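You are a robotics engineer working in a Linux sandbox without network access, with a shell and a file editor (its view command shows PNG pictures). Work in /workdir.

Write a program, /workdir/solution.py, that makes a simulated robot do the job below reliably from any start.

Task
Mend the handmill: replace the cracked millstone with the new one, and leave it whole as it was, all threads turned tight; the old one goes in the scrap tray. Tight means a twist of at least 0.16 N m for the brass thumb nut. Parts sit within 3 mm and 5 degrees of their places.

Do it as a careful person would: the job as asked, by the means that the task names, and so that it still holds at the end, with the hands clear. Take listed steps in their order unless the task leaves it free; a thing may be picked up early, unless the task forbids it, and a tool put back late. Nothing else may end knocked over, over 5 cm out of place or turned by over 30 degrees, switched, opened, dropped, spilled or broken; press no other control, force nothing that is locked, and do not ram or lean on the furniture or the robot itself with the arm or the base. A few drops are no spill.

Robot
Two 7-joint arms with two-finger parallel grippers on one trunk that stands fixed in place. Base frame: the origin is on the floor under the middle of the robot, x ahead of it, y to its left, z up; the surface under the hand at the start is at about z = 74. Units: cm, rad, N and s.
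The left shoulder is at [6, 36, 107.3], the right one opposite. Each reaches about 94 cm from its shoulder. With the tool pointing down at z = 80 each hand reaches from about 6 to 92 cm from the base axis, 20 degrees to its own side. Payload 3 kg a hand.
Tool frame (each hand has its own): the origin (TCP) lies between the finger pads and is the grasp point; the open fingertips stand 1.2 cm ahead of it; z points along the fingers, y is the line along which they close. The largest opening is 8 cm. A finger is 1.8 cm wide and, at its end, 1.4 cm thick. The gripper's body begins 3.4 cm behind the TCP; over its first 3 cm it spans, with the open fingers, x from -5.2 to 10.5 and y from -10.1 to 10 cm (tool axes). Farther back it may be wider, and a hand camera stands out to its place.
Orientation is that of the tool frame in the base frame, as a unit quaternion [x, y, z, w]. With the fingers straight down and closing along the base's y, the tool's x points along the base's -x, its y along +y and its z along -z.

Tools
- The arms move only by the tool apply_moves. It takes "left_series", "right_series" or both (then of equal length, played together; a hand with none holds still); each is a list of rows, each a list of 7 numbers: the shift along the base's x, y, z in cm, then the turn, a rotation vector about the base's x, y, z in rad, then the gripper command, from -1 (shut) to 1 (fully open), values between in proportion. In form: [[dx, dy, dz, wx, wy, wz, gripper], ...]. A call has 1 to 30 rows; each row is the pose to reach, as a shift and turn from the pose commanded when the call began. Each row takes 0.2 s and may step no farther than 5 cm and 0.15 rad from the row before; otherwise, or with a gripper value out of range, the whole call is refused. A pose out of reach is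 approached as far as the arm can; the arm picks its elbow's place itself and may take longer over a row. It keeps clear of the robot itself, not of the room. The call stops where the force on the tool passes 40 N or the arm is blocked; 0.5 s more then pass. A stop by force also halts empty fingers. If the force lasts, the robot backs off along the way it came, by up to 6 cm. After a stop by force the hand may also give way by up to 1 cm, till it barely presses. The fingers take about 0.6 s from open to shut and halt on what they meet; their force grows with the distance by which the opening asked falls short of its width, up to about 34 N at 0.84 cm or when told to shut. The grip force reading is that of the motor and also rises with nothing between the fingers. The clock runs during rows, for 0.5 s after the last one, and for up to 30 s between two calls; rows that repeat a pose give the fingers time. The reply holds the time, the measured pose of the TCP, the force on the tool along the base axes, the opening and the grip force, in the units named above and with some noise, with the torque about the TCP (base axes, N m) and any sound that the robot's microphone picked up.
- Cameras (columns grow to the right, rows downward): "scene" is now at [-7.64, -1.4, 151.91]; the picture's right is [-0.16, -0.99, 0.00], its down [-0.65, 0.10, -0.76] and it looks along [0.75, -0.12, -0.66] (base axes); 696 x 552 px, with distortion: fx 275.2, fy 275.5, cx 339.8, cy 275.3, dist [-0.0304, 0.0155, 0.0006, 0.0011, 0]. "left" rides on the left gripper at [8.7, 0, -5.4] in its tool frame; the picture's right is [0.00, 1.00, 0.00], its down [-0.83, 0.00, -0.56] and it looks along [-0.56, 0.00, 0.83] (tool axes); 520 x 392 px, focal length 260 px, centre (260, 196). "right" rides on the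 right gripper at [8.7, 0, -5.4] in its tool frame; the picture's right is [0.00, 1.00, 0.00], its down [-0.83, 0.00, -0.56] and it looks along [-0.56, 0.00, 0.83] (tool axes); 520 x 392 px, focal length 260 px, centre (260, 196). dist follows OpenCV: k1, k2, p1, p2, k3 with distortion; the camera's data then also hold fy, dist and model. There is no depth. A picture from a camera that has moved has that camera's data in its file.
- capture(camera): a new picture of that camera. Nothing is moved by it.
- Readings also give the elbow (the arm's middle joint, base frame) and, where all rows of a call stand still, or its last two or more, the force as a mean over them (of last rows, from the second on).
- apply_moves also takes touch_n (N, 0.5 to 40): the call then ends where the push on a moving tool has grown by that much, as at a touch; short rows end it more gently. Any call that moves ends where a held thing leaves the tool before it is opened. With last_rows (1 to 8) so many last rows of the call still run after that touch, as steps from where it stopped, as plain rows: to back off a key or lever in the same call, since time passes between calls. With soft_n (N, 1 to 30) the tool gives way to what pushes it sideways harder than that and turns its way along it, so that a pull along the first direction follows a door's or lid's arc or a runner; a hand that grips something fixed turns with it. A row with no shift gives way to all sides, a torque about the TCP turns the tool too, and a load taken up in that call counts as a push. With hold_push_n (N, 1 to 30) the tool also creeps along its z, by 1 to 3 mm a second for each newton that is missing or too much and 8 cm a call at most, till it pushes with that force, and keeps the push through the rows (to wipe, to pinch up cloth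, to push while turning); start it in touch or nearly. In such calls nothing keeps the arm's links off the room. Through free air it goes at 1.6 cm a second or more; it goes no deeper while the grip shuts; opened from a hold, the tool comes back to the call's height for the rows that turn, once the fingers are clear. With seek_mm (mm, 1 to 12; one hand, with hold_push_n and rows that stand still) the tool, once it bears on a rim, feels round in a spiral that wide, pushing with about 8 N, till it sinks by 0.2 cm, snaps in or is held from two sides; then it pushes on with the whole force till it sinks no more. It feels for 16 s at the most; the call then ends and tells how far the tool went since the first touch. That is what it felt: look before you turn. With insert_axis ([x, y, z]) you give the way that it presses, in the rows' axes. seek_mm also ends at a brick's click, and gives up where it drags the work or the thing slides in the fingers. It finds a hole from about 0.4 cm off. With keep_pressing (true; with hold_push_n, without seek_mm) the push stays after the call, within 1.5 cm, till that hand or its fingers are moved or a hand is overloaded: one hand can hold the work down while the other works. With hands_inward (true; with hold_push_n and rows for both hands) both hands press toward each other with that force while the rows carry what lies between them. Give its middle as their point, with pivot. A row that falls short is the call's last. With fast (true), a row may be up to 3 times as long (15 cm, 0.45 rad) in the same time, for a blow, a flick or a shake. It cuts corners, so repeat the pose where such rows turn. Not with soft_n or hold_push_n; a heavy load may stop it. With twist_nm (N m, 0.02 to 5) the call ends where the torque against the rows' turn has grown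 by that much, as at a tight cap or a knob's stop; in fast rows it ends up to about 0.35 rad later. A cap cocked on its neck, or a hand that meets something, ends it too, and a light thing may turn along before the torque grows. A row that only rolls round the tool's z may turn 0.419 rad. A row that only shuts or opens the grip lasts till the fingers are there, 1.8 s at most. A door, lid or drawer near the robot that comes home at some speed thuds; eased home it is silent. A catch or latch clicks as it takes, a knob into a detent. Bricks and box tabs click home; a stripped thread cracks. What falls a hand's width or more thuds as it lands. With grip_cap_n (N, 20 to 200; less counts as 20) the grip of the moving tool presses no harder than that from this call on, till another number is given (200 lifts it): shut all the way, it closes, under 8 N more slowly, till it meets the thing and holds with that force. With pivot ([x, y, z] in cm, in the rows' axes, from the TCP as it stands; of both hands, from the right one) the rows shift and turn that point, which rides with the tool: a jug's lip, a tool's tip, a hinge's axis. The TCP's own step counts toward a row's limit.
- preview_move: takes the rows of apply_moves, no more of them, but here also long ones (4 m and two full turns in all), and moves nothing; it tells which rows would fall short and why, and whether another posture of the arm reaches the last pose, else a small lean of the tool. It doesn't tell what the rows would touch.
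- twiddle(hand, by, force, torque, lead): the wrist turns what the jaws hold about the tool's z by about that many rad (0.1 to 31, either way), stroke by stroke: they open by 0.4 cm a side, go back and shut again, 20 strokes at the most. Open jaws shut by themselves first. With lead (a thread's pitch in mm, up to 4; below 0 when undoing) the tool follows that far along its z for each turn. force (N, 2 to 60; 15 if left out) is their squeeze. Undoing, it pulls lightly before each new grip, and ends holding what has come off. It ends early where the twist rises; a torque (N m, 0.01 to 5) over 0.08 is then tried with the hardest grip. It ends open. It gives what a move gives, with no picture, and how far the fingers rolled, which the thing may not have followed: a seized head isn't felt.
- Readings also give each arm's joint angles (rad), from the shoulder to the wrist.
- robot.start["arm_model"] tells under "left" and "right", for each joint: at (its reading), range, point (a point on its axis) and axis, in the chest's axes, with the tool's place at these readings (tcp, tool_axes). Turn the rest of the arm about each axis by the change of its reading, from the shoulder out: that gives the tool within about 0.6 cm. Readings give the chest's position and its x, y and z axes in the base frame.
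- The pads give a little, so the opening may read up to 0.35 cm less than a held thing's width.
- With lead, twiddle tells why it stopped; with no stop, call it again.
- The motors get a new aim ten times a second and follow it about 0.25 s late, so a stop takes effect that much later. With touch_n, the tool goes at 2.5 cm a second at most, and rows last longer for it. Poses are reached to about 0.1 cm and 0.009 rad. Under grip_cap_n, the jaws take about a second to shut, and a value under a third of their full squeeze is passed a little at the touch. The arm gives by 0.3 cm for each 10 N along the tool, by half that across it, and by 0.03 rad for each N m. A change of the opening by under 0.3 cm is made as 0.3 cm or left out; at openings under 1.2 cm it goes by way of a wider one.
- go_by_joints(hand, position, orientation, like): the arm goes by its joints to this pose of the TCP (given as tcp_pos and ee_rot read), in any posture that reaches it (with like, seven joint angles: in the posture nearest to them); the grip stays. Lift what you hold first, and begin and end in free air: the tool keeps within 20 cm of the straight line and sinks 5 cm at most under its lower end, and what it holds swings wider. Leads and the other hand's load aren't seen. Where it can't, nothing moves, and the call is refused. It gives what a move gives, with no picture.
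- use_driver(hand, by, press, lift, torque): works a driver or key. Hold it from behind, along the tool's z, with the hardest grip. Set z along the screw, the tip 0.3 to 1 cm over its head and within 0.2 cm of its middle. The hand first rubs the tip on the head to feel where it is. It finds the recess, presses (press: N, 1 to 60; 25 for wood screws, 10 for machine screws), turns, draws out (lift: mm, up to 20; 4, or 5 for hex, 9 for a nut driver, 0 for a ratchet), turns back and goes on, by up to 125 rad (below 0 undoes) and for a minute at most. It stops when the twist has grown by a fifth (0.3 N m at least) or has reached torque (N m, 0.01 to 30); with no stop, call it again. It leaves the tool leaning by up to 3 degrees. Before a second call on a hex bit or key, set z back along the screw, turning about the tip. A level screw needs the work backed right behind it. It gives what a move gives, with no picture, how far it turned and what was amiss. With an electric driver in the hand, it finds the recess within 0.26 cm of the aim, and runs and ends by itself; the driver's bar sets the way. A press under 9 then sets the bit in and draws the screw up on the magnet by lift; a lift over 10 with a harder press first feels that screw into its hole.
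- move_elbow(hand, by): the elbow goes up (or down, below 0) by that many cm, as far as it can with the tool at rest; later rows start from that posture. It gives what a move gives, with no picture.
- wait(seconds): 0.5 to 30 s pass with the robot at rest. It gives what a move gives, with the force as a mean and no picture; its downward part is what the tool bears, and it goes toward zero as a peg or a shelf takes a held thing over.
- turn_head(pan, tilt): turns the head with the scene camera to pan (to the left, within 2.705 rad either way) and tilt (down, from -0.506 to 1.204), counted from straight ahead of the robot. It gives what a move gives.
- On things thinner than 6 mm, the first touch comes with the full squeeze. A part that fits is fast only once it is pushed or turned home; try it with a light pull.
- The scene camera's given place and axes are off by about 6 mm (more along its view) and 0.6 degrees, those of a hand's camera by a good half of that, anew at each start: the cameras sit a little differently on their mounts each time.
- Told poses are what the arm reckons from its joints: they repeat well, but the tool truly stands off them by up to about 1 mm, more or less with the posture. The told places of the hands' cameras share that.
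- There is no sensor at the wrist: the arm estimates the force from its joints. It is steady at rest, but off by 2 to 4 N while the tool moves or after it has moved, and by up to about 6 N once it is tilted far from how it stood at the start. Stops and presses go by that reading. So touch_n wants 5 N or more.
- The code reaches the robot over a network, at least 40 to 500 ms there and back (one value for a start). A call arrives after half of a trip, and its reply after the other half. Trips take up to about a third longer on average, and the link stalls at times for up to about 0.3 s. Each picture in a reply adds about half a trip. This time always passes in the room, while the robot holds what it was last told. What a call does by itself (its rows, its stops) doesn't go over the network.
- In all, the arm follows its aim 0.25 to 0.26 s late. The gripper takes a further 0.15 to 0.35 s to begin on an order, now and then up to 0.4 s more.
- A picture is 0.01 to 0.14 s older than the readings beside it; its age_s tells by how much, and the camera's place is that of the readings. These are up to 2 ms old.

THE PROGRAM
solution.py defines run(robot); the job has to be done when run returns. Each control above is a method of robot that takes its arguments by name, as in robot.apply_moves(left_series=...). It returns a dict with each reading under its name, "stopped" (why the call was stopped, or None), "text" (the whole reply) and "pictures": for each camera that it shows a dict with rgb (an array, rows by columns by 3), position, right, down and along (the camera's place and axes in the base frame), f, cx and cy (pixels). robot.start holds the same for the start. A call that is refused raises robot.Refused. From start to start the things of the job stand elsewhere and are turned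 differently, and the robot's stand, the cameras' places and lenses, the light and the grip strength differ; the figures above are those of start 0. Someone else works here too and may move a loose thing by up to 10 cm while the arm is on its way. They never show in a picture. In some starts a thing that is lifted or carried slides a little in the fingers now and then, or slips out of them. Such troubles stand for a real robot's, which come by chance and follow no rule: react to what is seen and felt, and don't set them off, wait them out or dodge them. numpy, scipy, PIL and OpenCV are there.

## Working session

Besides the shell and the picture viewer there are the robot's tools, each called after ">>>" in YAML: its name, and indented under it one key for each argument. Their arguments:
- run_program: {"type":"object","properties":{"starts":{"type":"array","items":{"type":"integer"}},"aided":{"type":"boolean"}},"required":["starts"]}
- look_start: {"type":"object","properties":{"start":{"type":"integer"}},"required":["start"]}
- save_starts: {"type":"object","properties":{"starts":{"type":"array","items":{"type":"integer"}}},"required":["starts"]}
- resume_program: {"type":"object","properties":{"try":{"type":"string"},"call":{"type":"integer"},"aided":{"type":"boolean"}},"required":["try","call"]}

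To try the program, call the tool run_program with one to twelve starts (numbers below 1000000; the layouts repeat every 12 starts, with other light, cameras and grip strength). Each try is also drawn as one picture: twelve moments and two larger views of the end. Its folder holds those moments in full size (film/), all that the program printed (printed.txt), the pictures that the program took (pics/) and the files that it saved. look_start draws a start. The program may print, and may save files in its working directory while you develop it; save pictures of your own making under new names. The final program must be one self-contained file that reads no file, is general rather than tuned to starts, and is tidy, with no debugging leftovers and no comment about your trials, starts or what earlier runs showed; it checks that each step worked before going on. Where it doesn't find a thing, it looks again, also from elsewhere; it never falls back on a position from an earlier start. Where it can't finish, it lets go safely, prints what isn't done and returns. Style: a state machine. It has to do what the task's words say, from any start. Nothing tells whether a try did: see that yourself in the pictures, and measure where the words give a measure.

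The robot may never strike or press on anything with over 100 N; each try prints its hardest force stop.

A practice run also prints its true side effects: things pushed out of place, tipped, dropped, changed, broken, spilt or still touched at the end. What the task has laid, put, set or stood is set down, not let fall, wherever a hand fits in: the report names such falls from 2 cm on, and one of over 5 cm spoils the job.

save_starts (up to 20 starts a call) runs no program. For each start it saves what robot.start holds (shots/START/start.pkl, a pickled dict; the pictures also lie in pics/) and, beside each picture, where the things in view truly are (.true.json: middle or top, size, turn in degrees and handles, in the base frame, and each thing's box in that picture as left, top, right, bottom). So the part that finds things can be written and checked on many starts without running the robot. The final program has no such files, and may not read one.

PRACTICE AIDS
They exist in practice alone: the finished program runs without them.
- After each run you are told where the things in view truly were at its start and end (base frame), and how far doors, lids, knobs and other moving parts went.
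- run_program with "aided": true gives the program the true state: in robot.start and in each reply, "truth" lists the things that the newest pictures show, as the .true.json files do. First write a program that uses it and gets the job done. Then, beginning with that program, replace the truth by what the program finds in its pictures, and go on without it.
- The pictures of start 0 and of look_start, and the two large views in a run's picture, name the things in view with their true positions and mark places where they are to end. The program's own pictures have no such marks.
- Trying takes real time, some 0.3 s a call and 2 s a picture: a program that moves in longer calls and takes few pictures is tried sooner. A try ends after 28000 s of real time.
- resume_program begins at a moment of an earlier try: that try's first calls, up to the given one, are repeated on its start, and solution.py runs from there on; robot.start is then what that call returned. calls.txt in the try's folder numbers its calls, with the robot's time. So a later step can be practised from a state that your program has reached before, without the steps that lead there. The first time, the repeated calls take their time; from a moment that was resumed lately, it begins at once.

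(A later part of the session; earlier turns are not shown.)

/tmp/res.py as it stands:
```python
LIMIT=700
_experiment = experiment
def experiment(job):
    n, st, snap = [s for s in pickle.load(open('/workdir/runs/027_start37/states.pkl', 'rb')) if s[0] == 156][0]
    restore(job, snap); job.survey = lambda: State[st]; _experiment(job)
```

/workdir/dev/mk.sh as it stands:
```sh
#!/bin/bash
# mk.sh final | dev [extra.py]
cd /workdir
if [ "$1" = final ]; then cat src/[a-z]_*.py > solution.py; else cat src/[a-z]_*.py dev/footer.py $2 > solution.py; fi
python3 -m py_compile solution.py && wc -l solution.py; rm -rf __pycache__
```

>>> run_program:
  starts: [400,401,402,403,404,405,406,407,408,409]

```text
start 400: the program ran to its end; ended at 668 s after 320 calls; force stops 0; side effects: none; picture: runs/029_start400/film.png
truly, at the start (base frame, cm): new millstone middle [67.0, 22.8, 76.2], turned -60.0 degrees; wooden handmill crank middle [73.0, -3.0, 84.9], turned -90.0 degrees; tin handmill hopper middle [73.0, 0.0, 85.8], turned -90.0 degrees; brass thumb nut middle [73.0, 0.0, 89.7], turned -90.0 degrees; cracked millstone middle [73.0, 0.0, 81.2], turned -90.0 degrees; scrap top [70.7, -30.1, 74.4], turned -89.0 degrees; scrap tray middle [70.7, -30.1, 75.3], turned -89.0 degrees
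truly, at the end (base frame, cm): new millstone middle [73.1, 0.0, 81.2], turned -180.0 degrees; wooden handmill crank middle [73.1, -3.0, 84.9], turned -90.0 degrees; tin handmill hopper middle [73.1, 0.0, 85.8], turned -89.0 degrees; brass thumb nut middle [73.0, 0.0, 89.7], turned -60.0 degrees; cracked millstone middle [70.5, -30.1, 76.6], turned -112.0 degrees; scrap top [70.7, -30.1, 74.4], turned -89.0 degrees; scrap tray middle [70.7, -30.1, 75.3], turned -89.0 degrees
The mill is whole and tight with the new stone in it; the cracked one is in the scrap tray.

start 401: the program ran to its end; ended at 565 s after 284 calls; force stops 0; side effects: none; picture: runs/029_start401/film.png
truly, at the start (base frame, cm): new millstone middle [78.3, 10.0, 76.2], turned 59.0 degrees; wooden handmill crank middle [73.0, -13.0, 84.9], turned -90.0 degrees; tin handmill hopper middle [73.0, -10.0, 85.8], turned -90.0 degrees; brass thumb nut middle [73.0, -10.0, 89.7], turned -90.0 degrees; cracked millstone middle [73.0, -10.0, 81.2], turned -90.0 degrees; scrap top [73.8, -40.4, 74.4], turned -94.0 degrees; scrap tray middle [73.8, -40.4, 75.3], turned -94.0 degrees
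truly, at the end (base frame, cm): new millstone middle [73.0, -10.0, 81.2], turned 0.0 degrees; wooden handmill crank middle [73.0, -12.9, 84.9], turned -90.0 degrees; tin handmill hopper middle [73.0, -10.0, 85.8], turned -92.0 degrees; brass thumb nut middle [73.0, -10.0, 89.7], turned -60.0 degrees; cracked millstone middle [73.6, -40.7, 76.6], turned -117.0 degrees; scrap top [73.8, -40.4, 74.4], turned -94.0 degrees
The mill is whole and tight with the new stone in it; the cracked one is in the scrap tray.

start 402: the program ran to its end; ended at 640 s after 303 calls; force stops 0; side effects: none; picture: runs/029_start402/film.png
truly, at the start (base frame, cm): new millstone middle [67.4, 32.2, 76.2], turned 50.0 degrees; wooden handmill crank middle [73.0, 7.0, 84.9], turned -90.0 degrees; tin handmill hopper middle [73.0, 10.0, 85.8], turned -90.0 degrees; brass thumb nut middle [73.0, 10.0, 89.7], turned -90.0 degrees; cracked millstone middle [73.0, 10.0, 81.2], turned -90.0 degrees; scrap top [75.0, -16.7, 74.4], turned -71.0 degrees
truly, at the end (base frame, cm): new millstone middle [73.0, 10.0, 81.2], turned -90.0 degrees; wooden handmill crank middle [73.0, 7.0, 84.9], turned -90.0 degrees; tin handmill hopper middle [73.0, 10.0, 85.8], turned -89.0 degrees; brass thumb nut middle [73.0, 10.0, 89.7], turned -55.0 degrees; cracked millstone middle [75.0, -17.3, 76.6], turned -116.0 degrees; scrap top [75.0, -16.7, 74.4], turned -71.0 degrees
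The mill is whole and tight with the new stone in it; the cracked one is in the scrap tray.

start 403: the program ran to its end; ended at 646 s after 321 calls; force stops 0; side effects: none; picture: runs/029_start403/film.png
truly, at the start (base frame, cm): new millstone middle [71.6, 25.9, 76.2], turned -49.0 degrees; wooden handmill crank middle [78.0, 2.0, 84.9], turned -90.0 degrees; tin handmill hopper middle [78.0, 5.0, 85.8], turned -90.0 degrees; brass thumb nut middle [78.0, 5.0, 89.7], turned -90.0 degrees; cracked millstone middle [78.0, 5.0, 81.2], turned -90.0 degrees; scrap top [73.5, -24.5, 74.4], turned -64.0 degrees
truly, at the end (base frame, cm): new millstone middle [77.9, 5.0, 81.2], turned -90.0 degrees; wooden handmill crank middle [78.0, 2.0, 84.9], turned -89.0 degrees; tin handmill hopper middle [78.0, 5.0, 85.8], turned -88.0 degrees; brass thumb nut middle [78.0, 5.0, 89.7], turned -74.0 degrees; cracked millstone middle [73.5, -24.2, 76.6], turned -109.0 degrees; scrap top [73.5, -24.5, 74.4], turned -64.0 degrees; scrap tray middle [73.5, -24.5, 75.3], turned -64.0 degrees
The mill is whole and tight with the new stone in it; the cracked one is in the scrap tray.

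start 404: the program ran to its end; ended at 617 s after 291 calls; force stops 0; side effects: none; picture: runs/029_start404/film.png
truly, at the start (base frame, cm): new millstone middle [67.9, 21.0, 76.2], turned 11.0 degrees; wooden handmill crank middle [73.0, -3.0, 84.9], turned -90.0 degrees; tin handmill hopper middle [73.0, 0.0, 85.8], turned -90.0 degrees; brass thumb nut middle [73.0, 0.0, 89.7], turned -90.0 degrees; cracked millstone middle [73.0, 0.0, 81.2], turned -90.0 degrees; scrap top [67.1, -24.6, 74.4], turned -82.0 degrees
truly, at the end (base frame, cm): new millstone middle [73.0, -0.1, 81.2], turned -90.0 degrees; wooden handmill crank middle [72.9, -3.0, 84.9], turned -91.0 degrees; tin handmill hopper middle [73.0, 0.0, 85.8], turned -89.0 degrees; brass thumb nut middle [73.0, 0.0, 89.7], turned -57.0 degrees; cracked millstone middle [67.1, -24.4, 76.6], turned -103.0 degrees; scrap top [67.1, -24.6, 74.4], turned -82.0 degrees; scrap tray middle [67.1, -24.6, 75.3], turned -82.0 degrees
The mill is whole and tight with the new stone in it; the cracked one is in the scrap tray.

start 405: the program ran to its end; ended at 610 s after 303 calls; force stops 0; side effects: none; picture: runs/029_start405/film.png
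truly, at the start (base frame, cm): new millstone middle [67.0, 29.8, 76.2], turned -54.0 degrees; wooden handmill crank middle [73.0, -3.0, 84.9], turned -90.0 degrees; tin handmill hopper middle [73.0, 0.0, 85.8], turned -90.0 degrees; brass thumb nut middle [73.0, 0.0, 89.7], turned -90.0 degrees; cracked millstone middle [73.0, 0.0, 81.2], turned -90.0 degrees; scrap top [82.2, -28.6, 74.4], turned -59.0 degrees
truly, at the end (base frame, cm): new millstone middle [73.0, -0.1, 81.2], turned 180.0 degrees; wooden handmill crank middle [72.9, -2.9, 84.9], turned -90.0 degrees; tin handmill hopper middle [73.0, 0.0, 85.8], turned -90.0 degrees; brass thumb nut middle [73.0, 0.0, 89.7], turned -70.0 degrees; cracked millstone middle [81.5, -28.3, 76.6], turned -127.0 degrees; scrap top [82.2, -28.6, 74.4], turned -59.0 degrees
The mill is whole and tight with the new stone in it; the cracked one is in the scrap tray.

start 406: the program ran to its end; ended at 733 s after 346 calls; force stops 0; side effects: none; picture: runs/029_start406/film.png
truly, at the start (base frame, cm): new millstone middle [66.0, 25.4, 76.2], turned 84.0 degrees; wooden handmill crank middle [73.0, -3.0, 84.9], turned -90.0 degrees; tin handmill hopper middle [73.0, 0.0, 85.8], turned -90.0 degrees; brass thumb nut middle [73.0, 0.0, 89.7], turned -90.0 degrees; cracked millstone middle [73.0, 0.0, 81.2], turned -90.0 degrees; scrap top [72.1, -27.0, 74.4], turned -61.0 degrees; scrap tray middle [72.1, -27.0, 75.3], turned -61.0 degrees
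truly, at the end (base frame, cm): new millstone middle [72.9, 0.0, 81.2], turned 0.0 degrees; wooden handmill crank middle [73.0, -2.9, 84.9], turned -90.0 degrees; tin handmill hopper middle [73.0, 0.0, 85.8], turned -88.0 degrees; brass thumb nut middle [73.0, 0.0, 89.7], turned -118.0 degrees; cracked millstone middle [72.6, -27.0, 76.6], turned -129.0 degrees; scrap top [72.1, -27.0, 74.4], turned -61.0 degrees; scrap tray middle [72.1, -27.0, 75.3], turned -61.0 degrees
The mill is whole and tight with the new stone in it; the cracked one is in the scrap tray.

start 407: the program ran to its end; ended at 591 s after 302 calls; force stops 0; side effects: none; picture: runs/029_start407/film.png
truly, at the start (base frame, cm): new millstone middle [74.2, 33.2, 76.2], turned 133.0 degrees; wooden handmill crank middle [73.0, 2.0, 84.9], turned -90.0 degrees; tin handmill hopper middle [73.0, 5.0, 85.8], turned -90.0 degrees; brass thumb nut middle [73.0, 5.0, 89.7], turned -90.0 degrees; cracked millstone middle [73.0, 5.0, 81.2], turned -90.0 degrees; scrap top [67.0, -25.4, 74.4], turned -76.0 degrees; scrap tray middle [67.0, -25.4, 75.3], turned -76.0 degrees
truly, at the end (base frame, cm): new millstone middle [73.0, 4.9, 81.2], turned 91.0 degrees; wooden handmill crank middle [73.0, 2.0, 84.9], turned -89.0 degrees; tin handmill hopper middle [73.0, 5.0, 85.8], turned -89.0 degrees; brass thumb nut middle [73.0, 5.0, 89.7], turned -59.0 degrees; cracked millstone middle [67.4, -25.2, 76.6], turned -122.0 degrees; scrap top [67.0, -25.4, 74.4], turned -76.0 degrees; scrap tray middle [67.0, -25.4, 75.3], turned -76.0 degrees
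The mill is whole and tight with the new stone in it; the cracked one is in the scrap tray.

start 408: the program ran to its end; ended at 684 s after 326 calls; force stops 0; side effects: none; picture: runs/029_start408/film.png
truly, at the start (base frame, cm): new millstone middle [83.9, 13.8, 76.2], turned 167.0 degrees; wooden handmill crank middle [73.0, -8.0, 84.9], turned -90.0 degrees; tin handmill hopper middle [73.0, -5.0, 85.8], turned -90.0 degrees; brass thumb nut middle [73.0, -5.0, 89.7], turned -90.0 degrees; cracked millstone middle [73.0, -5.0, 81.2], turned -90.0 degrees; scrap top [73.4, -29.3, 74.4], turned -84.0 degrees; scrap tray middle [73.4, -29.3, 75.3], turned -84.0 degrees
truly, at the end (base frame, cm): new millstone middle [73.0, -5.1, 81.2], turned -180.0 degrees; wooden handmill crank middle [73.1, -8.0, 84.9], turned -90.0 degrees; tin handmill hopper middle [73.1, -5.0, 85.8], turned -92.0 degrees; brass thumb nut middle [73.0, -5.0, 89.7], turned 167.0 degrees; cracked millstone middle [73.9, -29.3, 76.6], turned -129.0 degrees; scrap top [73.4, -29.3, 74.4], turned -84.0 degrees; scrap tray middle [73.4, -29.3, 75.3], turned -84.0 degrees
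The mill is whole and tight with the new stone in it; the cracked one is in the scrap tray.

start 409: the program ran to its end; ended at 564 s after 292 calls; force stops 0; side effects: none; picture: runs/029_start409/film.png
truly, at the start (base frame, cm): new millstone middle [75.7, 37.1, 76.2], turned 8.0 degrees; wooden handmill crank middle [73.0, 7.0, 84.9], turned -90.0 degrees; tin handmill hopper middle [73.0, 10.0, 85.8], turned -90.0 degrees; brass thumb nut middle [73.0, 10.0, 89.7], turned -90.0 degrees; cracked millstone middle [73.0, 10.0, 81.2], turned -90.0 degrees; scrap top [81.2, -20.4, 74.4], turned -95.0 degrees; scrap tray middle [81.2, -20.4, 75.3], turned -95.0 degrees
truly, at the end (base frame, cm): new millstone middle [73.0, 10.0, 81.2], turned 0.0 degrees; wooden handmill crank middle [73.0, 7.0, 84.9], turned -90.0 degrees; tin handmill hopper middle [73.1, 10.0, 85.8], turned -88.0 degrees; brass thumb nut middle [73.0, 10.0, 89.7], turned -64.0 degrees; cracked millstone middle [80.9, -20.4, 76.6], turned -118.0 degrees; scrap top [81.2, -20.4, 74.4], turned -95.0 degrees
The mill is whole and tight with the new stone in it; the cracked one is in the scrap tray.
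```

```bash
cd /workdir && cmp solution.py dev/final_v1.py && echo same; ls runs/029_start406; for s in 400 401 402 403 404 405 406 407 408 409; do echo "== $s: $(wc -l < runs/029_start$s/calls.txt) lines"; grep -n -i "twiddle" runs/029_start$s/calls.txt | cut -c1-220; grep -n -i -E "left the tool|thud|crack" runs/029_start$s/calls.txt | cut -c1-200; done
```

```text
same
calls.txt
film
film.png
pics
printed.txt
solution.py
== 400: 320 lines
306:306 633.1 s twiddle
307:307 646.2 s twiddle
== 401: 284 lines
272:272 535.5 s twiddle
273:273 548.9 s twiddle
== 402: 303 lines
287:287 598.7 s twiddle
288:288 611.9 s twiddle
== 403: 321 lines
305:305 605.5 s twiddle
306:306 618.9 s twiddle
== 404: 291 lines
277:277 581.6 s twiddle
278:278 594.9 s twiddle
== 405: 303 lines
289:289 575.4 s twiddle
290:290 588.8 s twiddle
== 406: 346 lines
332:332 696.8 s twiddle
333:333 710.0 s twiddle
== 407: 302 lines
286:286 552.5 s twiddle
287:287 565.6 s twiddle
== 408: 326 lines
312:312 647.3 s twiddle
313:313 660.4 s twiddle
== 409: 292 lines
276:276 526.7 s twiddle
277:277 539.6 s twiddle
```

View /workdir/runs/029_start406/film.png

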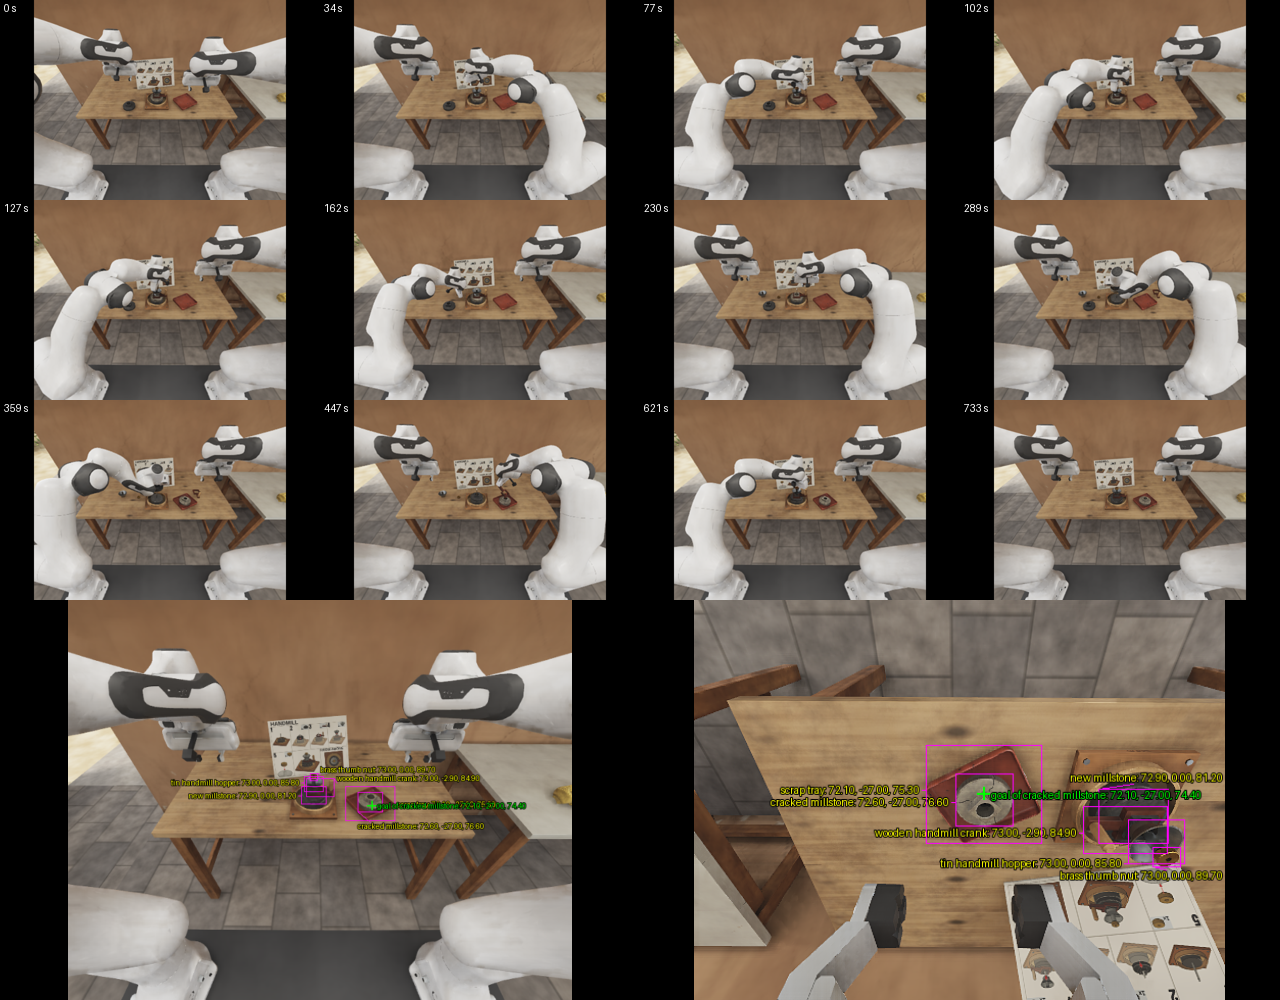

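```bash
cd /workdir && for s in 400 401 402 403 404 405 406 407 408 409; do d=runs/029_start$s; echo "$s pics $(ls $d/pics/*.png | wc -l) $(awk '{c[$4]++} END{for(k in c) printf "%s=%d ", k, c[k]}' $d/calls.txt)"; done; head -3 runs/029_start406/calls.txt; ls runs/029_start406/pics | head -8; cat runs/029_start406/pics/$(ls runs/029_start406/pics | grep json | sed -n 8p) | head -c 600; cat dev/res.sh
```

```text
400 pics 63 preview_move=10 twiddle=2 apply_moves=237 go_by_joints=11 capture=60 
401 pics 57 preview_move=9 twiddle=2 apply_moves=210 go_by_joints=9 capture=54 
402 pics 57 preview_move=9 twiddle=2 apply_moves=227 go_by_joints=11 capture=54 
403 pics 62 preview_move=9 twiddle=2 apply_moves=239 go_by_joints=12 capture=59 
404 pics 57 preview_move=8 twiddle=2 apply_moves=217 go_by_joints=10 capture=54 
405 pics 57 preview_move=8 twiddle=2 apply_moves=229 go_by_joints=10 capture=54 
406 pics 69 preview_move=12 twiddle=2 apply_moves=254 go_by_joints=12 capture=66 
407 pics 58 preview_move=11 twiddle=2 apply_moves=222 go_by_joints=12 capture=55 
408 pics 62 preview_move=11 twiddle=2 apply_moves=242 go_by_joints=12 capture=59 
409 pics 57 preview_move=10 twiddle=2 apply_moves=215 go_by_joints=11 capture=54 
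1 1.3 s apply_moves
2 2.6 s apply_moves
3 2.8 s capture
000_left.json
000_left.png
000_right.json
000_right.png
000_scene.json
000_scene.png
003_left.json
003_left.png
{"position": [70.5, 0.39, 106.55], "right": [-0.2048, -0.9788, -0.0017], "down": [-0.9788, 0.2047, 0.0024], "along": [-0.002, 0.0022, -1.0], "f": 259.8, "cx": 260.0, "cy": 196.0, "age_s": 0.043}#!/bin/bash
# res.sh run call [extra.py]: build a solution.py that goes on from the first state logged at that call
cat > /tmp/res.py <<F
$(cat ${3:-/dev/null})
_experiment = experiment
def experiment(job):
    n, st, snap = [s for s in pickle.load(open('/workdir/runs/$1/states.pkl', 'rb')) if s[0] == $2][0]
    restore(job, snap); job.survey = lambda: State[st]; _experiment(job)
F
/workdir/dev/mk.sh dev /tmp/res.py
```

```bash
cd /workdir && cat > dev/sheet2.py <<'E'
import sys, glob, os, cv2, numpy as np
d=sys.argv[1]; fs=[f for f in sorted(glob.glob(f'runs/{d}/pics/*.png')) if not os.path.basename(f).startswith('000')][8:]
w,h=195,147; cols=10; rows=-(-len(fs)//cols)
S=np.zeros((rows*h,cols*w,3),np.uint8)
for i,f in enumerate(fs):
    im=cv2.resize(cv2.imread(f),(w,h),interpolation=cv2.INTER_AREA)
    cv2.putText(im,os.path.basename(f)[:5],(2,14),0,0.5,(0,255,255),1)
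    S[i//cols*h:(i//cols+1)*h,i%cols*w:(i%cols+1)*w]=im
cv2.imwrite(f'/tmp/sheet_{d[-3:]}.png',S)
E
for s in 400 403 406 408; do python3 dev/sheet2.py 029_start$s; done
```

```text
(no output)
```

View /tmp/sheet_406.png

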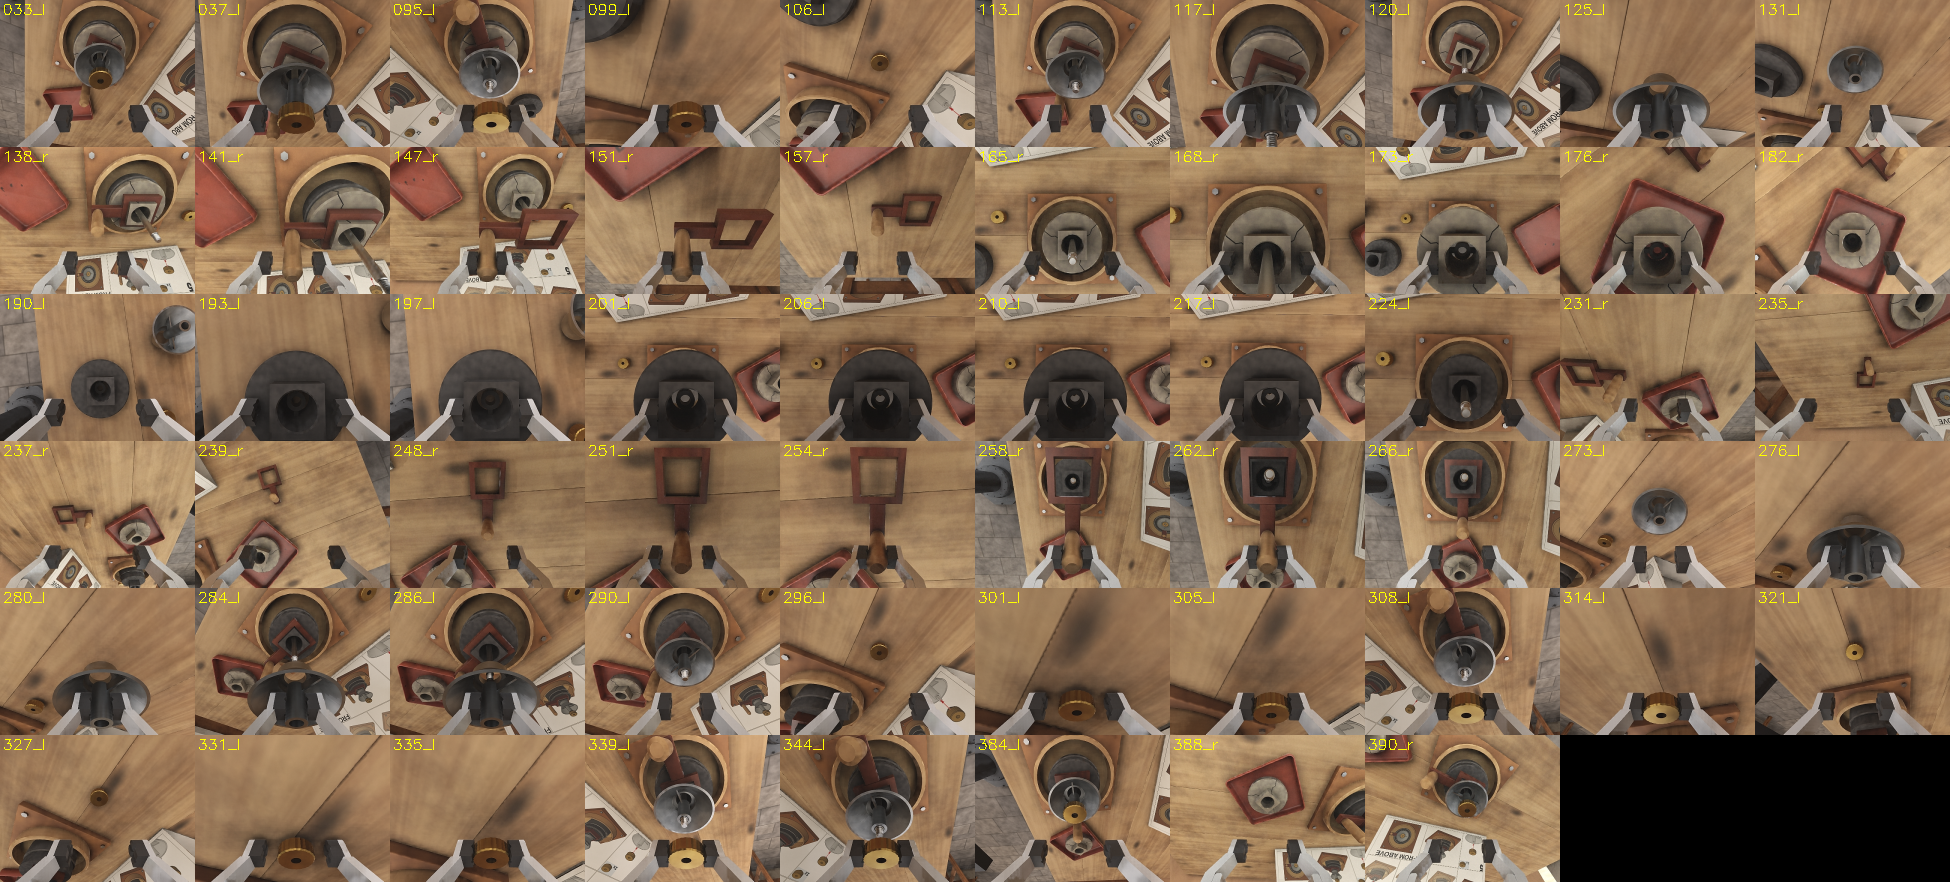

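View /tmp/sheet_408.png

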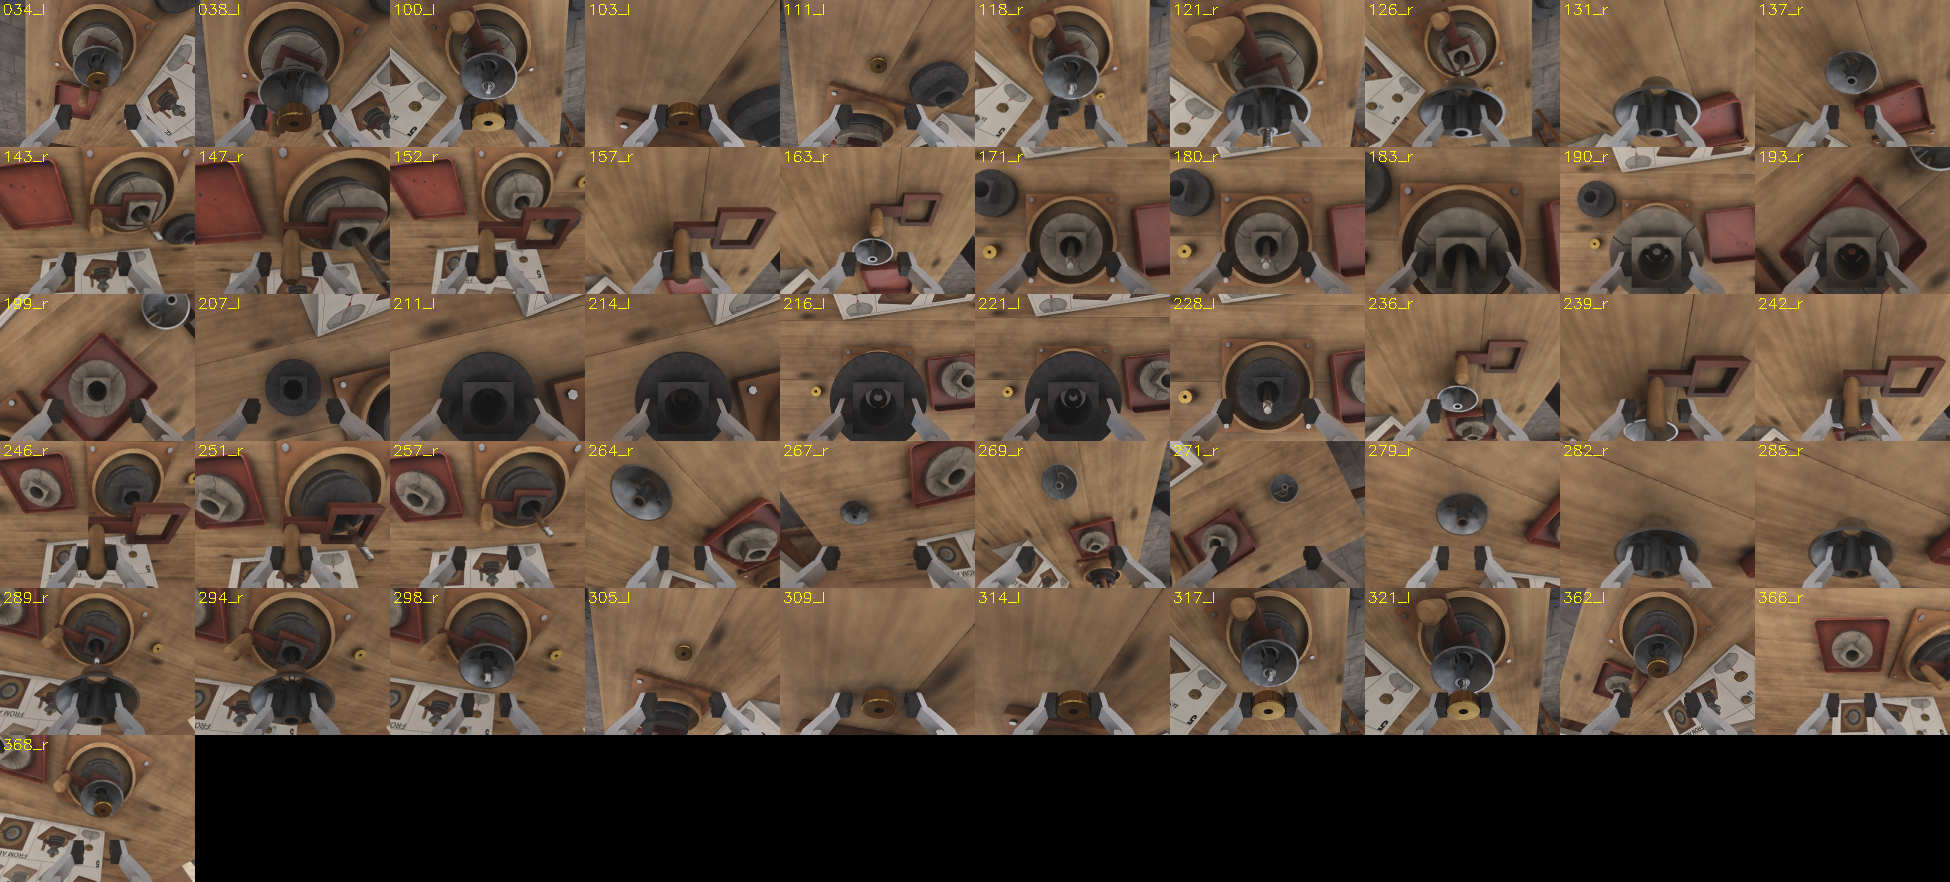

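View /tmp/sheet_400.png

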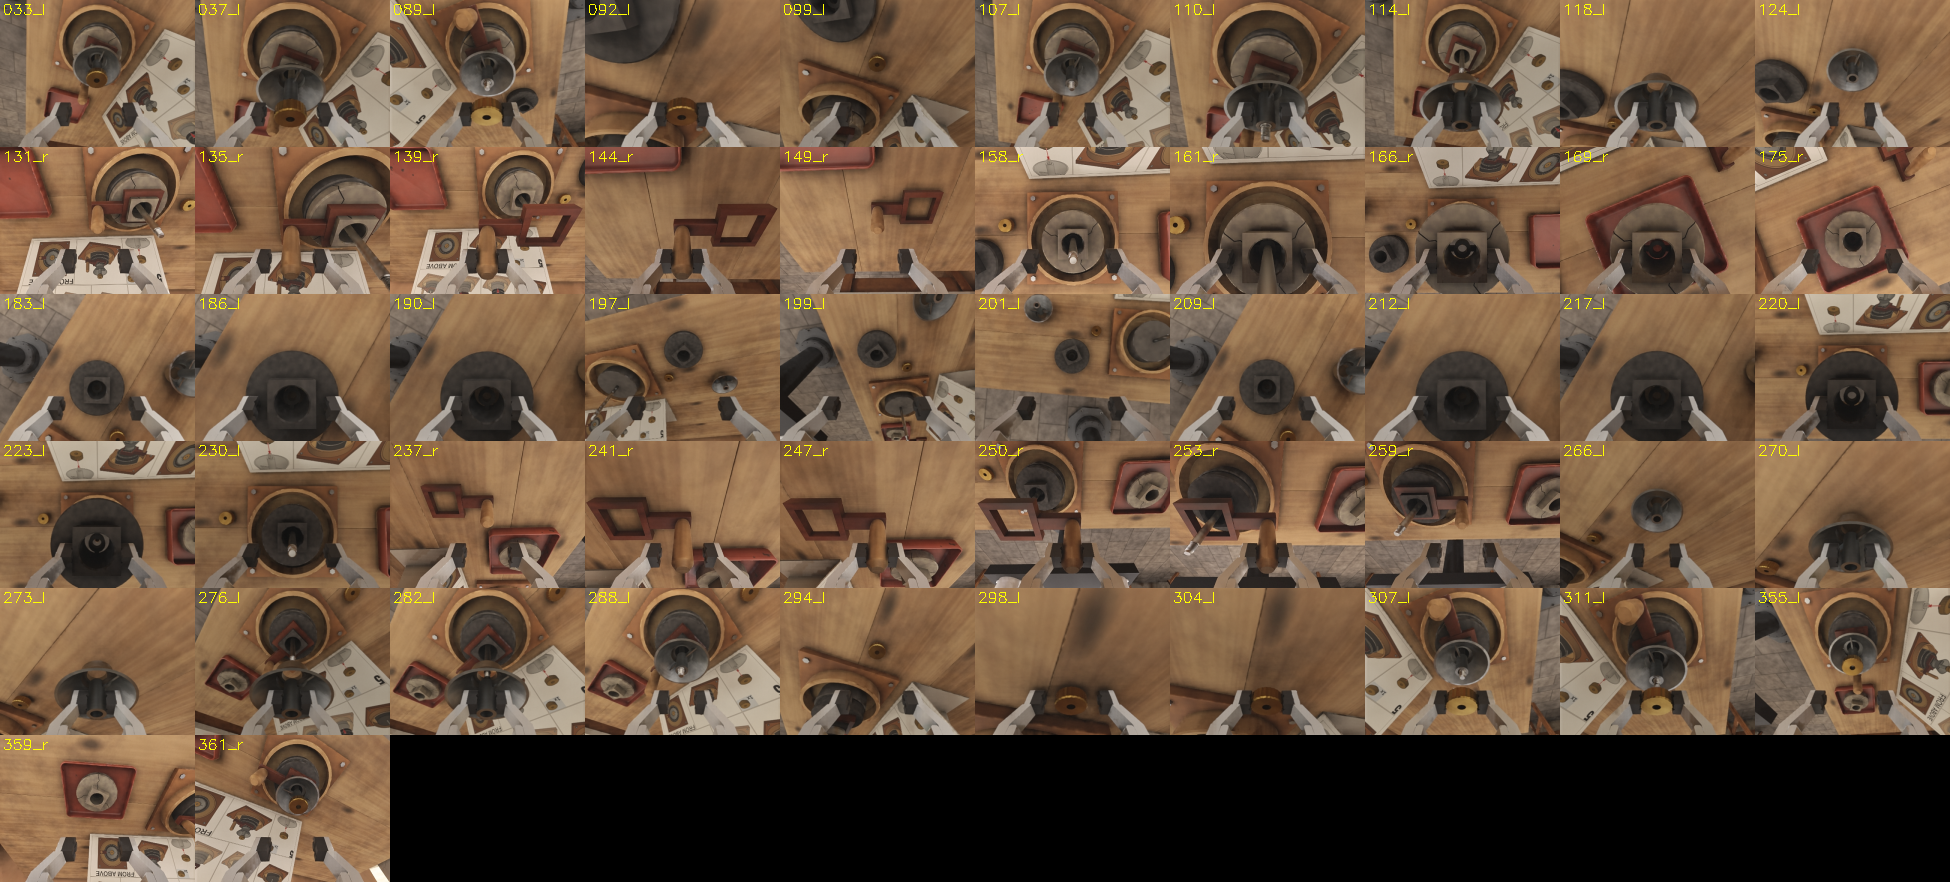

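View /tmp/sheet_403.png

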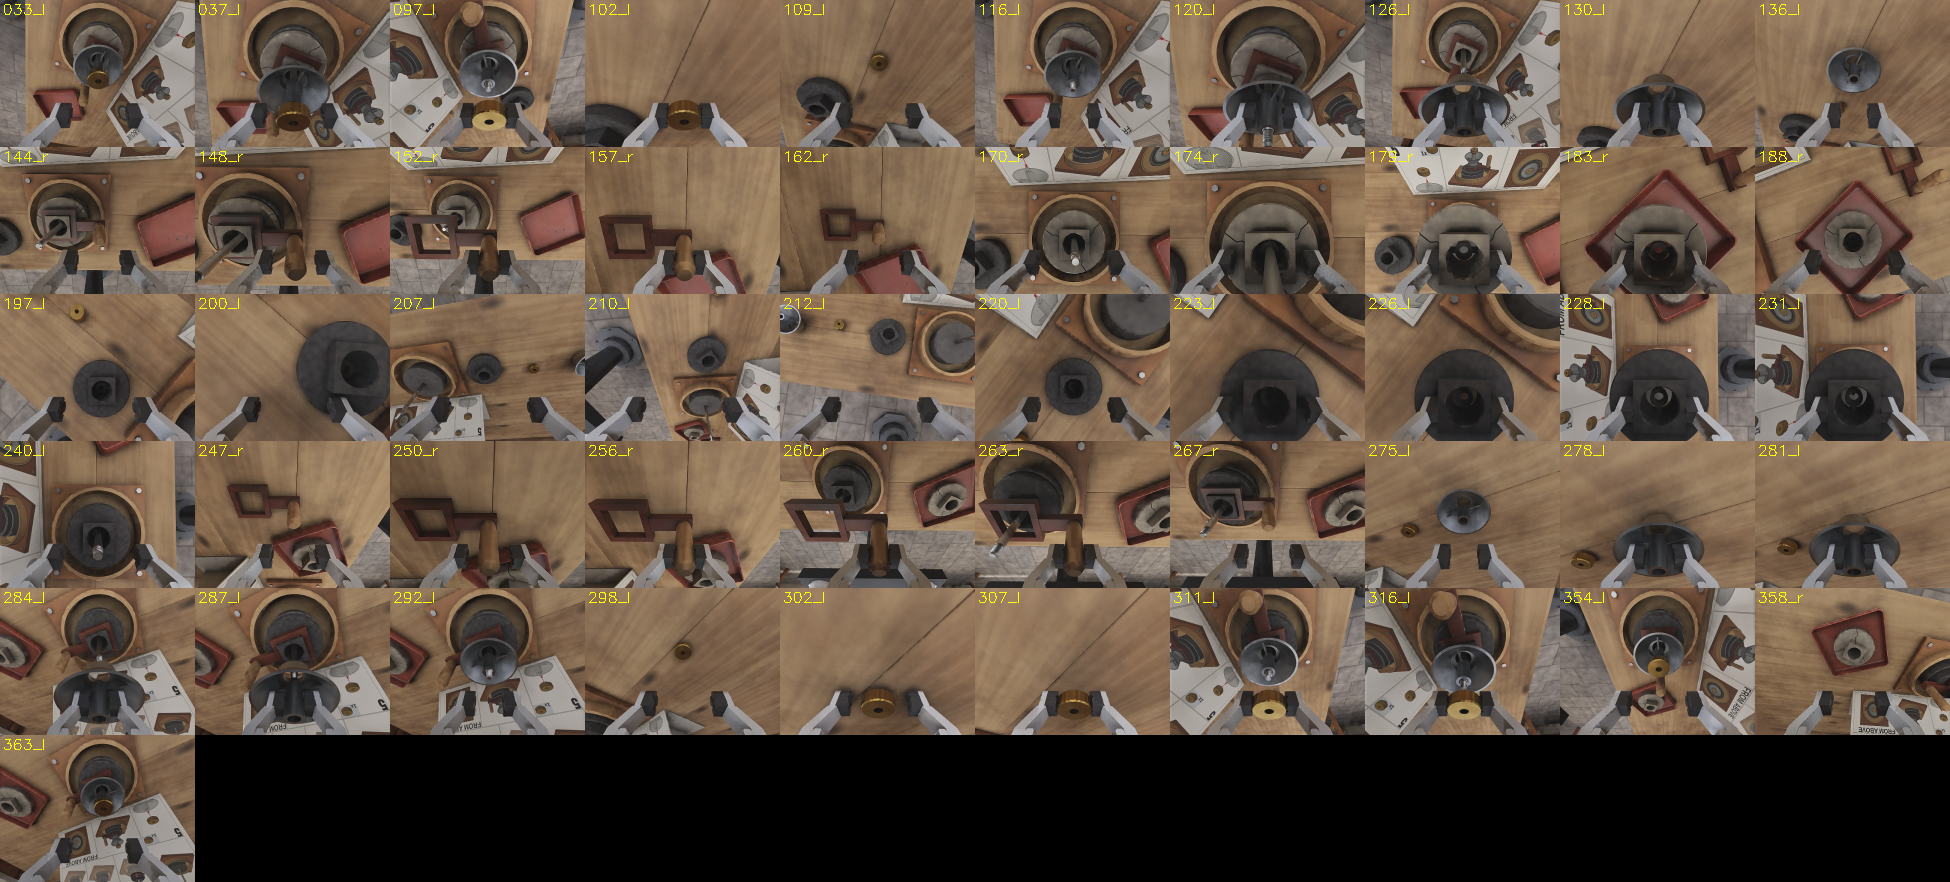

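```bash
cd /workdir && cmp solution.py dev/final_v1.py && cat > dev/measure_nut.py <<'E'
import numpy as np
def run(robot):
    s = robot.start
    h = min(("left", "right"), key=lambda n: s[n + "_tcp_pos"][2])
    def rows(*turns, g=-1, **k):
        return robot.apply_moves(**{h + "_series": [[0, 0, 0, 0, 0, t, g] for t in turns]}, **k)
    r = rows(0, 0, 0)
    print(h, "width", r[h + "_grip_width"], "grip", r[h + "_gripper_force"], "tz", r[h + "_ft_torque"][2], "j7", r[h + "_joint angles"][6])
    out = []
    for i in range(12):
        r = rows(-0.03, -0.03, -0.03)
        out.append(round(r[h + "_ft_torque"][2], 3))
    print("twist against further tightening, steps of 0.03 rad:", out)
    rows(0, g=0.3)
E
cp dev/measure_nut.py solution.py; sed -n 310,316p runs/029_start408/calls.txt
```

```text
310 603.5 s apply_moves
311 605.6 s apply_moves
312 647.3 s twiddle
313 660.4 s twiddle
314 661.7 s apply_moves
315 664.9 s apply_moves
316 665.1 s capture
```

>>> resume_program:
  try: "029_start408"
  call: 313

```text
start 408: the program ran to its end; ended at 679 s after 14 calls; force stops 0; side effects: none; picture: runs/030_start408/film.png
truly, at the start (base frame, cm): new millstone middle [83.9, 13.8, 76.2], turned 167.0 degrees; wooden handmill crank middle [73.0, -8.0, 84.9], turned -90.0 degrees; tin handmill hopper middle [73.0, -5.0, 85.8], turned -90.0 degrees; brass thumb nut middle [73.0, -5.0, 89.7], turned -90.0 degrees; cracked millstone middle [73.0, -5.0, 81.2], turned -90.0 degrees; scrap top [73.4, -29.3, 74.4], turned -84.0 degrees; scrap tray middle [73.4, -29.3, 75.3], turned -84.0 degrees
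truly, at the end (base frame, cm): new millstone middle [73.0, -5.1, 81.2], turned -180.0 degrees; wooden handmill crank middle [73.1, -8.0, 84.9], turned -90.0 degrees; tin handmill hopper middle [73.1, -5.0, 85.8], turned -92.0 degrees; brass thumb nut middle [73.0, -5.0, 89.7], turned 162.0 degrees; cracked millstone middle [73.9, -29.3, 76.6], turned -129.0 degrees; scrap top [73.4, -29.3, 74.4], turned -84.0 degrees; scrap tray middle [73.4, -29.3, 75.3], turned -84.0 degrees; handmill leaflet middle [105.7, -12.9, 87.3], turned -81.0 degrees
left width 3.12 grip 37.6 tz 0.16 j7 -0.325
twist against further tightening, steps of 0.03 rad: [0.47, 0.36, 0.25, 0.25, 0.42, 0.31, 0.31, 0.33, 0.27, 0.45, 0.3, 0.29]
```

>>> resume_program:
  try: "029_start406"
  call: 333

```text
start 406: the program ran to its end; ended at 729 s after 14 calls; force stops 0; side effects: none; picture: runs/031_start406/film.png
truly, at the start (base frame, cm): new millstone middle [66.0, 25.4, 76.2], turned 84.0 degrees; wooden handmill crank middle [73.0, -3.0, 84.9], turned -90.0 degrees; tin handmill hopper middle [73.0, 0.0, 85.8], turned -90.0 degrees; brass thumb nut middle [73.0, 0.0, 89.7], turned -90.0 degrees; cracked millstone middle [73.0, 0.0, 81.2], turned -90.0 degrees; scrap top [72.1, -27.0, 74.4], turned -61.0 degrees; scrap tray middle [72.1, -27.0, 75.3], turned -61.0 degrees
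truly, at the end (base frame, cm): new millstone middle [72.9, 0.0, 81.2], turned 0.0 degrees; wooden handmill crank middle [73.0, -2.9, 84.9], turned -90.0 degrees; tin handmill hopper middle [73.0, 0.0, 85.8], turned -88.0 degrees; brass thumb nut middle [73.0, 0.0, 89.7], turned -123.0 degrees; cracked millstone middle [72.6, -27.0, 76.6], turned -129.0 degrees; scrap top [72.1, -27.0, 74.4], turned -61.0 degrees; scrap tray middle [72.1, -27.0, 75.3], turned -61.0 degrees; handmill leaflet middle [104.5, 2.1, 87.3], turned -79.0 degrees
left width 3.13 grip 33.0 tz 0.11 j7 -1.075
twist against further tightening, steps of 0.03 rad: [0.4, 0.37, 0.3, 0.4, 0.33, 0.46, 0.17, 0.31, 0.17, 0.29, 0.42, 0.43]
```

```bash
cd /workdir && cp dev/final_v1.py solution.py && cmp solution.py runs/029_start400/solution.py && echo "final restored"
```

```text
final restored
```

```bash
cd /workdir && cat > dev/measure_nut.py <<'E'
import numpy as np
def run(robot):
    s = robot.start
    h = min(("left", "right"), key=lambda n: s[n + "_tcp_pos"][2])
    def rows(*turns, g=-1, **k):
        return robot.apply_moves(**{h + "_series": [[0, 0, 0, 0, 0, t, g] for t in turns]}, **k)
    def series(g):
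        rows(0, 0, 0, g=g)
        out = []
        for i in range(10):
            rows(-0.03, -0.03, g=g)
            out += [rows(0, 0, g=g)[h + "_ft_torque"][2] for _ in range(3)]
        return np.mean(out[6:]), np.std(out[6:]) / np.sqrt(24)
    a, b = series(0.3), series(-1)
    print("open fingers %.3f +- %.3f; on the nut %.3f +- %.3f; net %.3f N m" % (*a, *b, b[0] - a[0]))
    rows(0, g=0.3)
E
cp dev/measure_nut.py solution.py
```

```text
(no output)
```

>>> resume_program:
  try: "029_start408"
  call: 313

```text
start 408: the program ran to its end; ended at 751 s after 83 calls; force stops 0; side effects: none; picture: runs/032_start408/film.png
truly, at the start (base frame, cm): new millstone middle [83.9, 13.8, 76.2], turned 167.0 degrees; wooden handmill crank middle [73.0, -8.0, 84.9], turned -90.0 degrees; tin handmill hopper middle [73.0, -5.0, 85.8], turned -90.0 degrees; brass thumb nut middle [73.0, -5.0, 89.7], turned -90.0 degrees; cracked millstone middle [73.0, -5.0, 81.2], turned -90.0 degrees; scrap top [73.4, -29.3, 74.4], turned -84.0 degrees; scrap tray middle [73.4, -29.3, 75.3], turned -84.0 degrees
truly, at the end (base frame, cm): new millstone middle [73.0, -5.1, 81.2], turned -180.0 degrees; wooden handmill crank middle [73.1, -8.0, 84.9], turned -90.0 degrees; tin handmill hopper middle [73.1, -5.0, 85.8], turned -92.0 degrees; brass thumb nut middle [73.0, -5.0, 89.7], turned 162.0 degrees; cracked millstone middle [73.9, -29.3, 76.6], turned -129.0 degrees; scrap top [73.4, -29.3, 74.4], turned -84.0 degrees; scrap tray middle [73.4, -29.3, 75.3], turned -84.0 degrees; handmill leaflet middle [105.7, -12.9, 87.3], turned -81.0 degrees
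open fingers -0.017 +- 0.019; on the nut 0.249 +- 0.026; net 0.266 N m
```

>>> resume_program:
  try: "029_start406"
  call: 333

```text
start 406: the program ran to its end; ended at 806 s after 83 calls; force stops 0; side effects: none; picture: runs/033_start406/film.png
truly, at the start (base frame, cm): new millstone middle [66.0, 25.4, 76.2], turned 84.0 degrees; wooden handmill crank middle [73.0, -3.0, 84.9], turned -90.0 degrees; tin handmill hopper middle [73.0, 0.0, 85.8], turned -90.0 degrees; brass thumb nut middle [73.0, 0.0, 89.7], turned -90.0 degrees; cracked millstone middle [73.0, 0.0, 81.2], turned -90.0 degrees; scrap top [72.1, -27.0, 74.4], turned -61.0 degrees; scrap tray middle [72.1, -27.0, 75.3], turned -61.0 degrees
truly, at the end (base frame, cm): new millstone middle [72.9, 0.0, 81.2], turned 0.0 degrees; wooden handmill crank middle [73.0, -2.9, 84.9], turned -90.0 degrees; tin handmill hopper middle [73.0, 0.0, 85.8], turned -88.0 degrees; brass thumb nut middle [73.0, 0.0, 89.7], turned -123.0 degrees; cracked millstone middle [72.6, -27.0, 76.6], turned -129.0 degrees; scrap top [72.1, -27.0, 74.4], turned -61.0 degrees; scrap tray middle [72.1, -27.0, 75.3], turned -61.0 degrees; handmill leaflet middle [104.5, 2.1, 87.3], turned -79.0 degrees
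open fingers 0.092 +- 0.012; on the nut 0.389 +- 0.025; net 0.297 N m
```

>>> resume_program:
  try: "029_start402"
  call: 288

```text
start 402: the program ran to its end; ended at 707 s after 83 calls; force stops 0; side effects: none; picture: runs/034_start402/film.png
truly, at the start (base frame, cm): new millstone middle [67.4, 32.2, 76.2], turned 50.0 degrees; wooden handmill crank middle [73.0, 7.0, 84.9], turned -90.0 degrees; tin handmill hopper middle [73.0, 10.0, 85.8], turned -90.0 degrees; brass thumb nut middle [73.0, 10.0, 89.7], turned -90.0 degrees; cracked millstone middle [73.0, 10.0, 81.2], turned -90.0 degrees; scrap top [75.0, -16.7, 74.4], turned -71.0 degrees
truly, at the end (base frame, cm): new millstone middle [73.0, 10.0, 81.2], turned -90.0 degrees; wooden handmill crank middle [73.0, 7.0, 84.9], turned -90.0 degrees; tin handmill hopper middle [73.0, 10.0, 85.8], turned -89.0 degrees; brass thumb nut middle [73.0, 10.0, 89.7], turned -56.0 degrees; cracked millstone middle [75.0, -17.3, 76.6], turned -116.0 degrees; scrap top [75.0, -16.7, 74.4], turned -71.0 degrees; handmill leaflet middle [101.8, 13.1, 87.3], turned -77.0 degrees; scrap tray middle [75.0, -16.7, 75.3], turned -71.0 degrees
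open fingers 0.127 +- 0.006; on the nut 0.432 +- 0.020; net 0.305 N m
```

```bash
cd /workdir && cp dev/final_v1.py solution.py && cmp solution.py runs/029_start400/solution.py && echo "final restored"
```

```text
final restored
```

```bash
cd /workdir && cmp solution.py runs/029_start400/solution.py && echo "solution.py is the final file"
```

```text
solution.py is the final file
```

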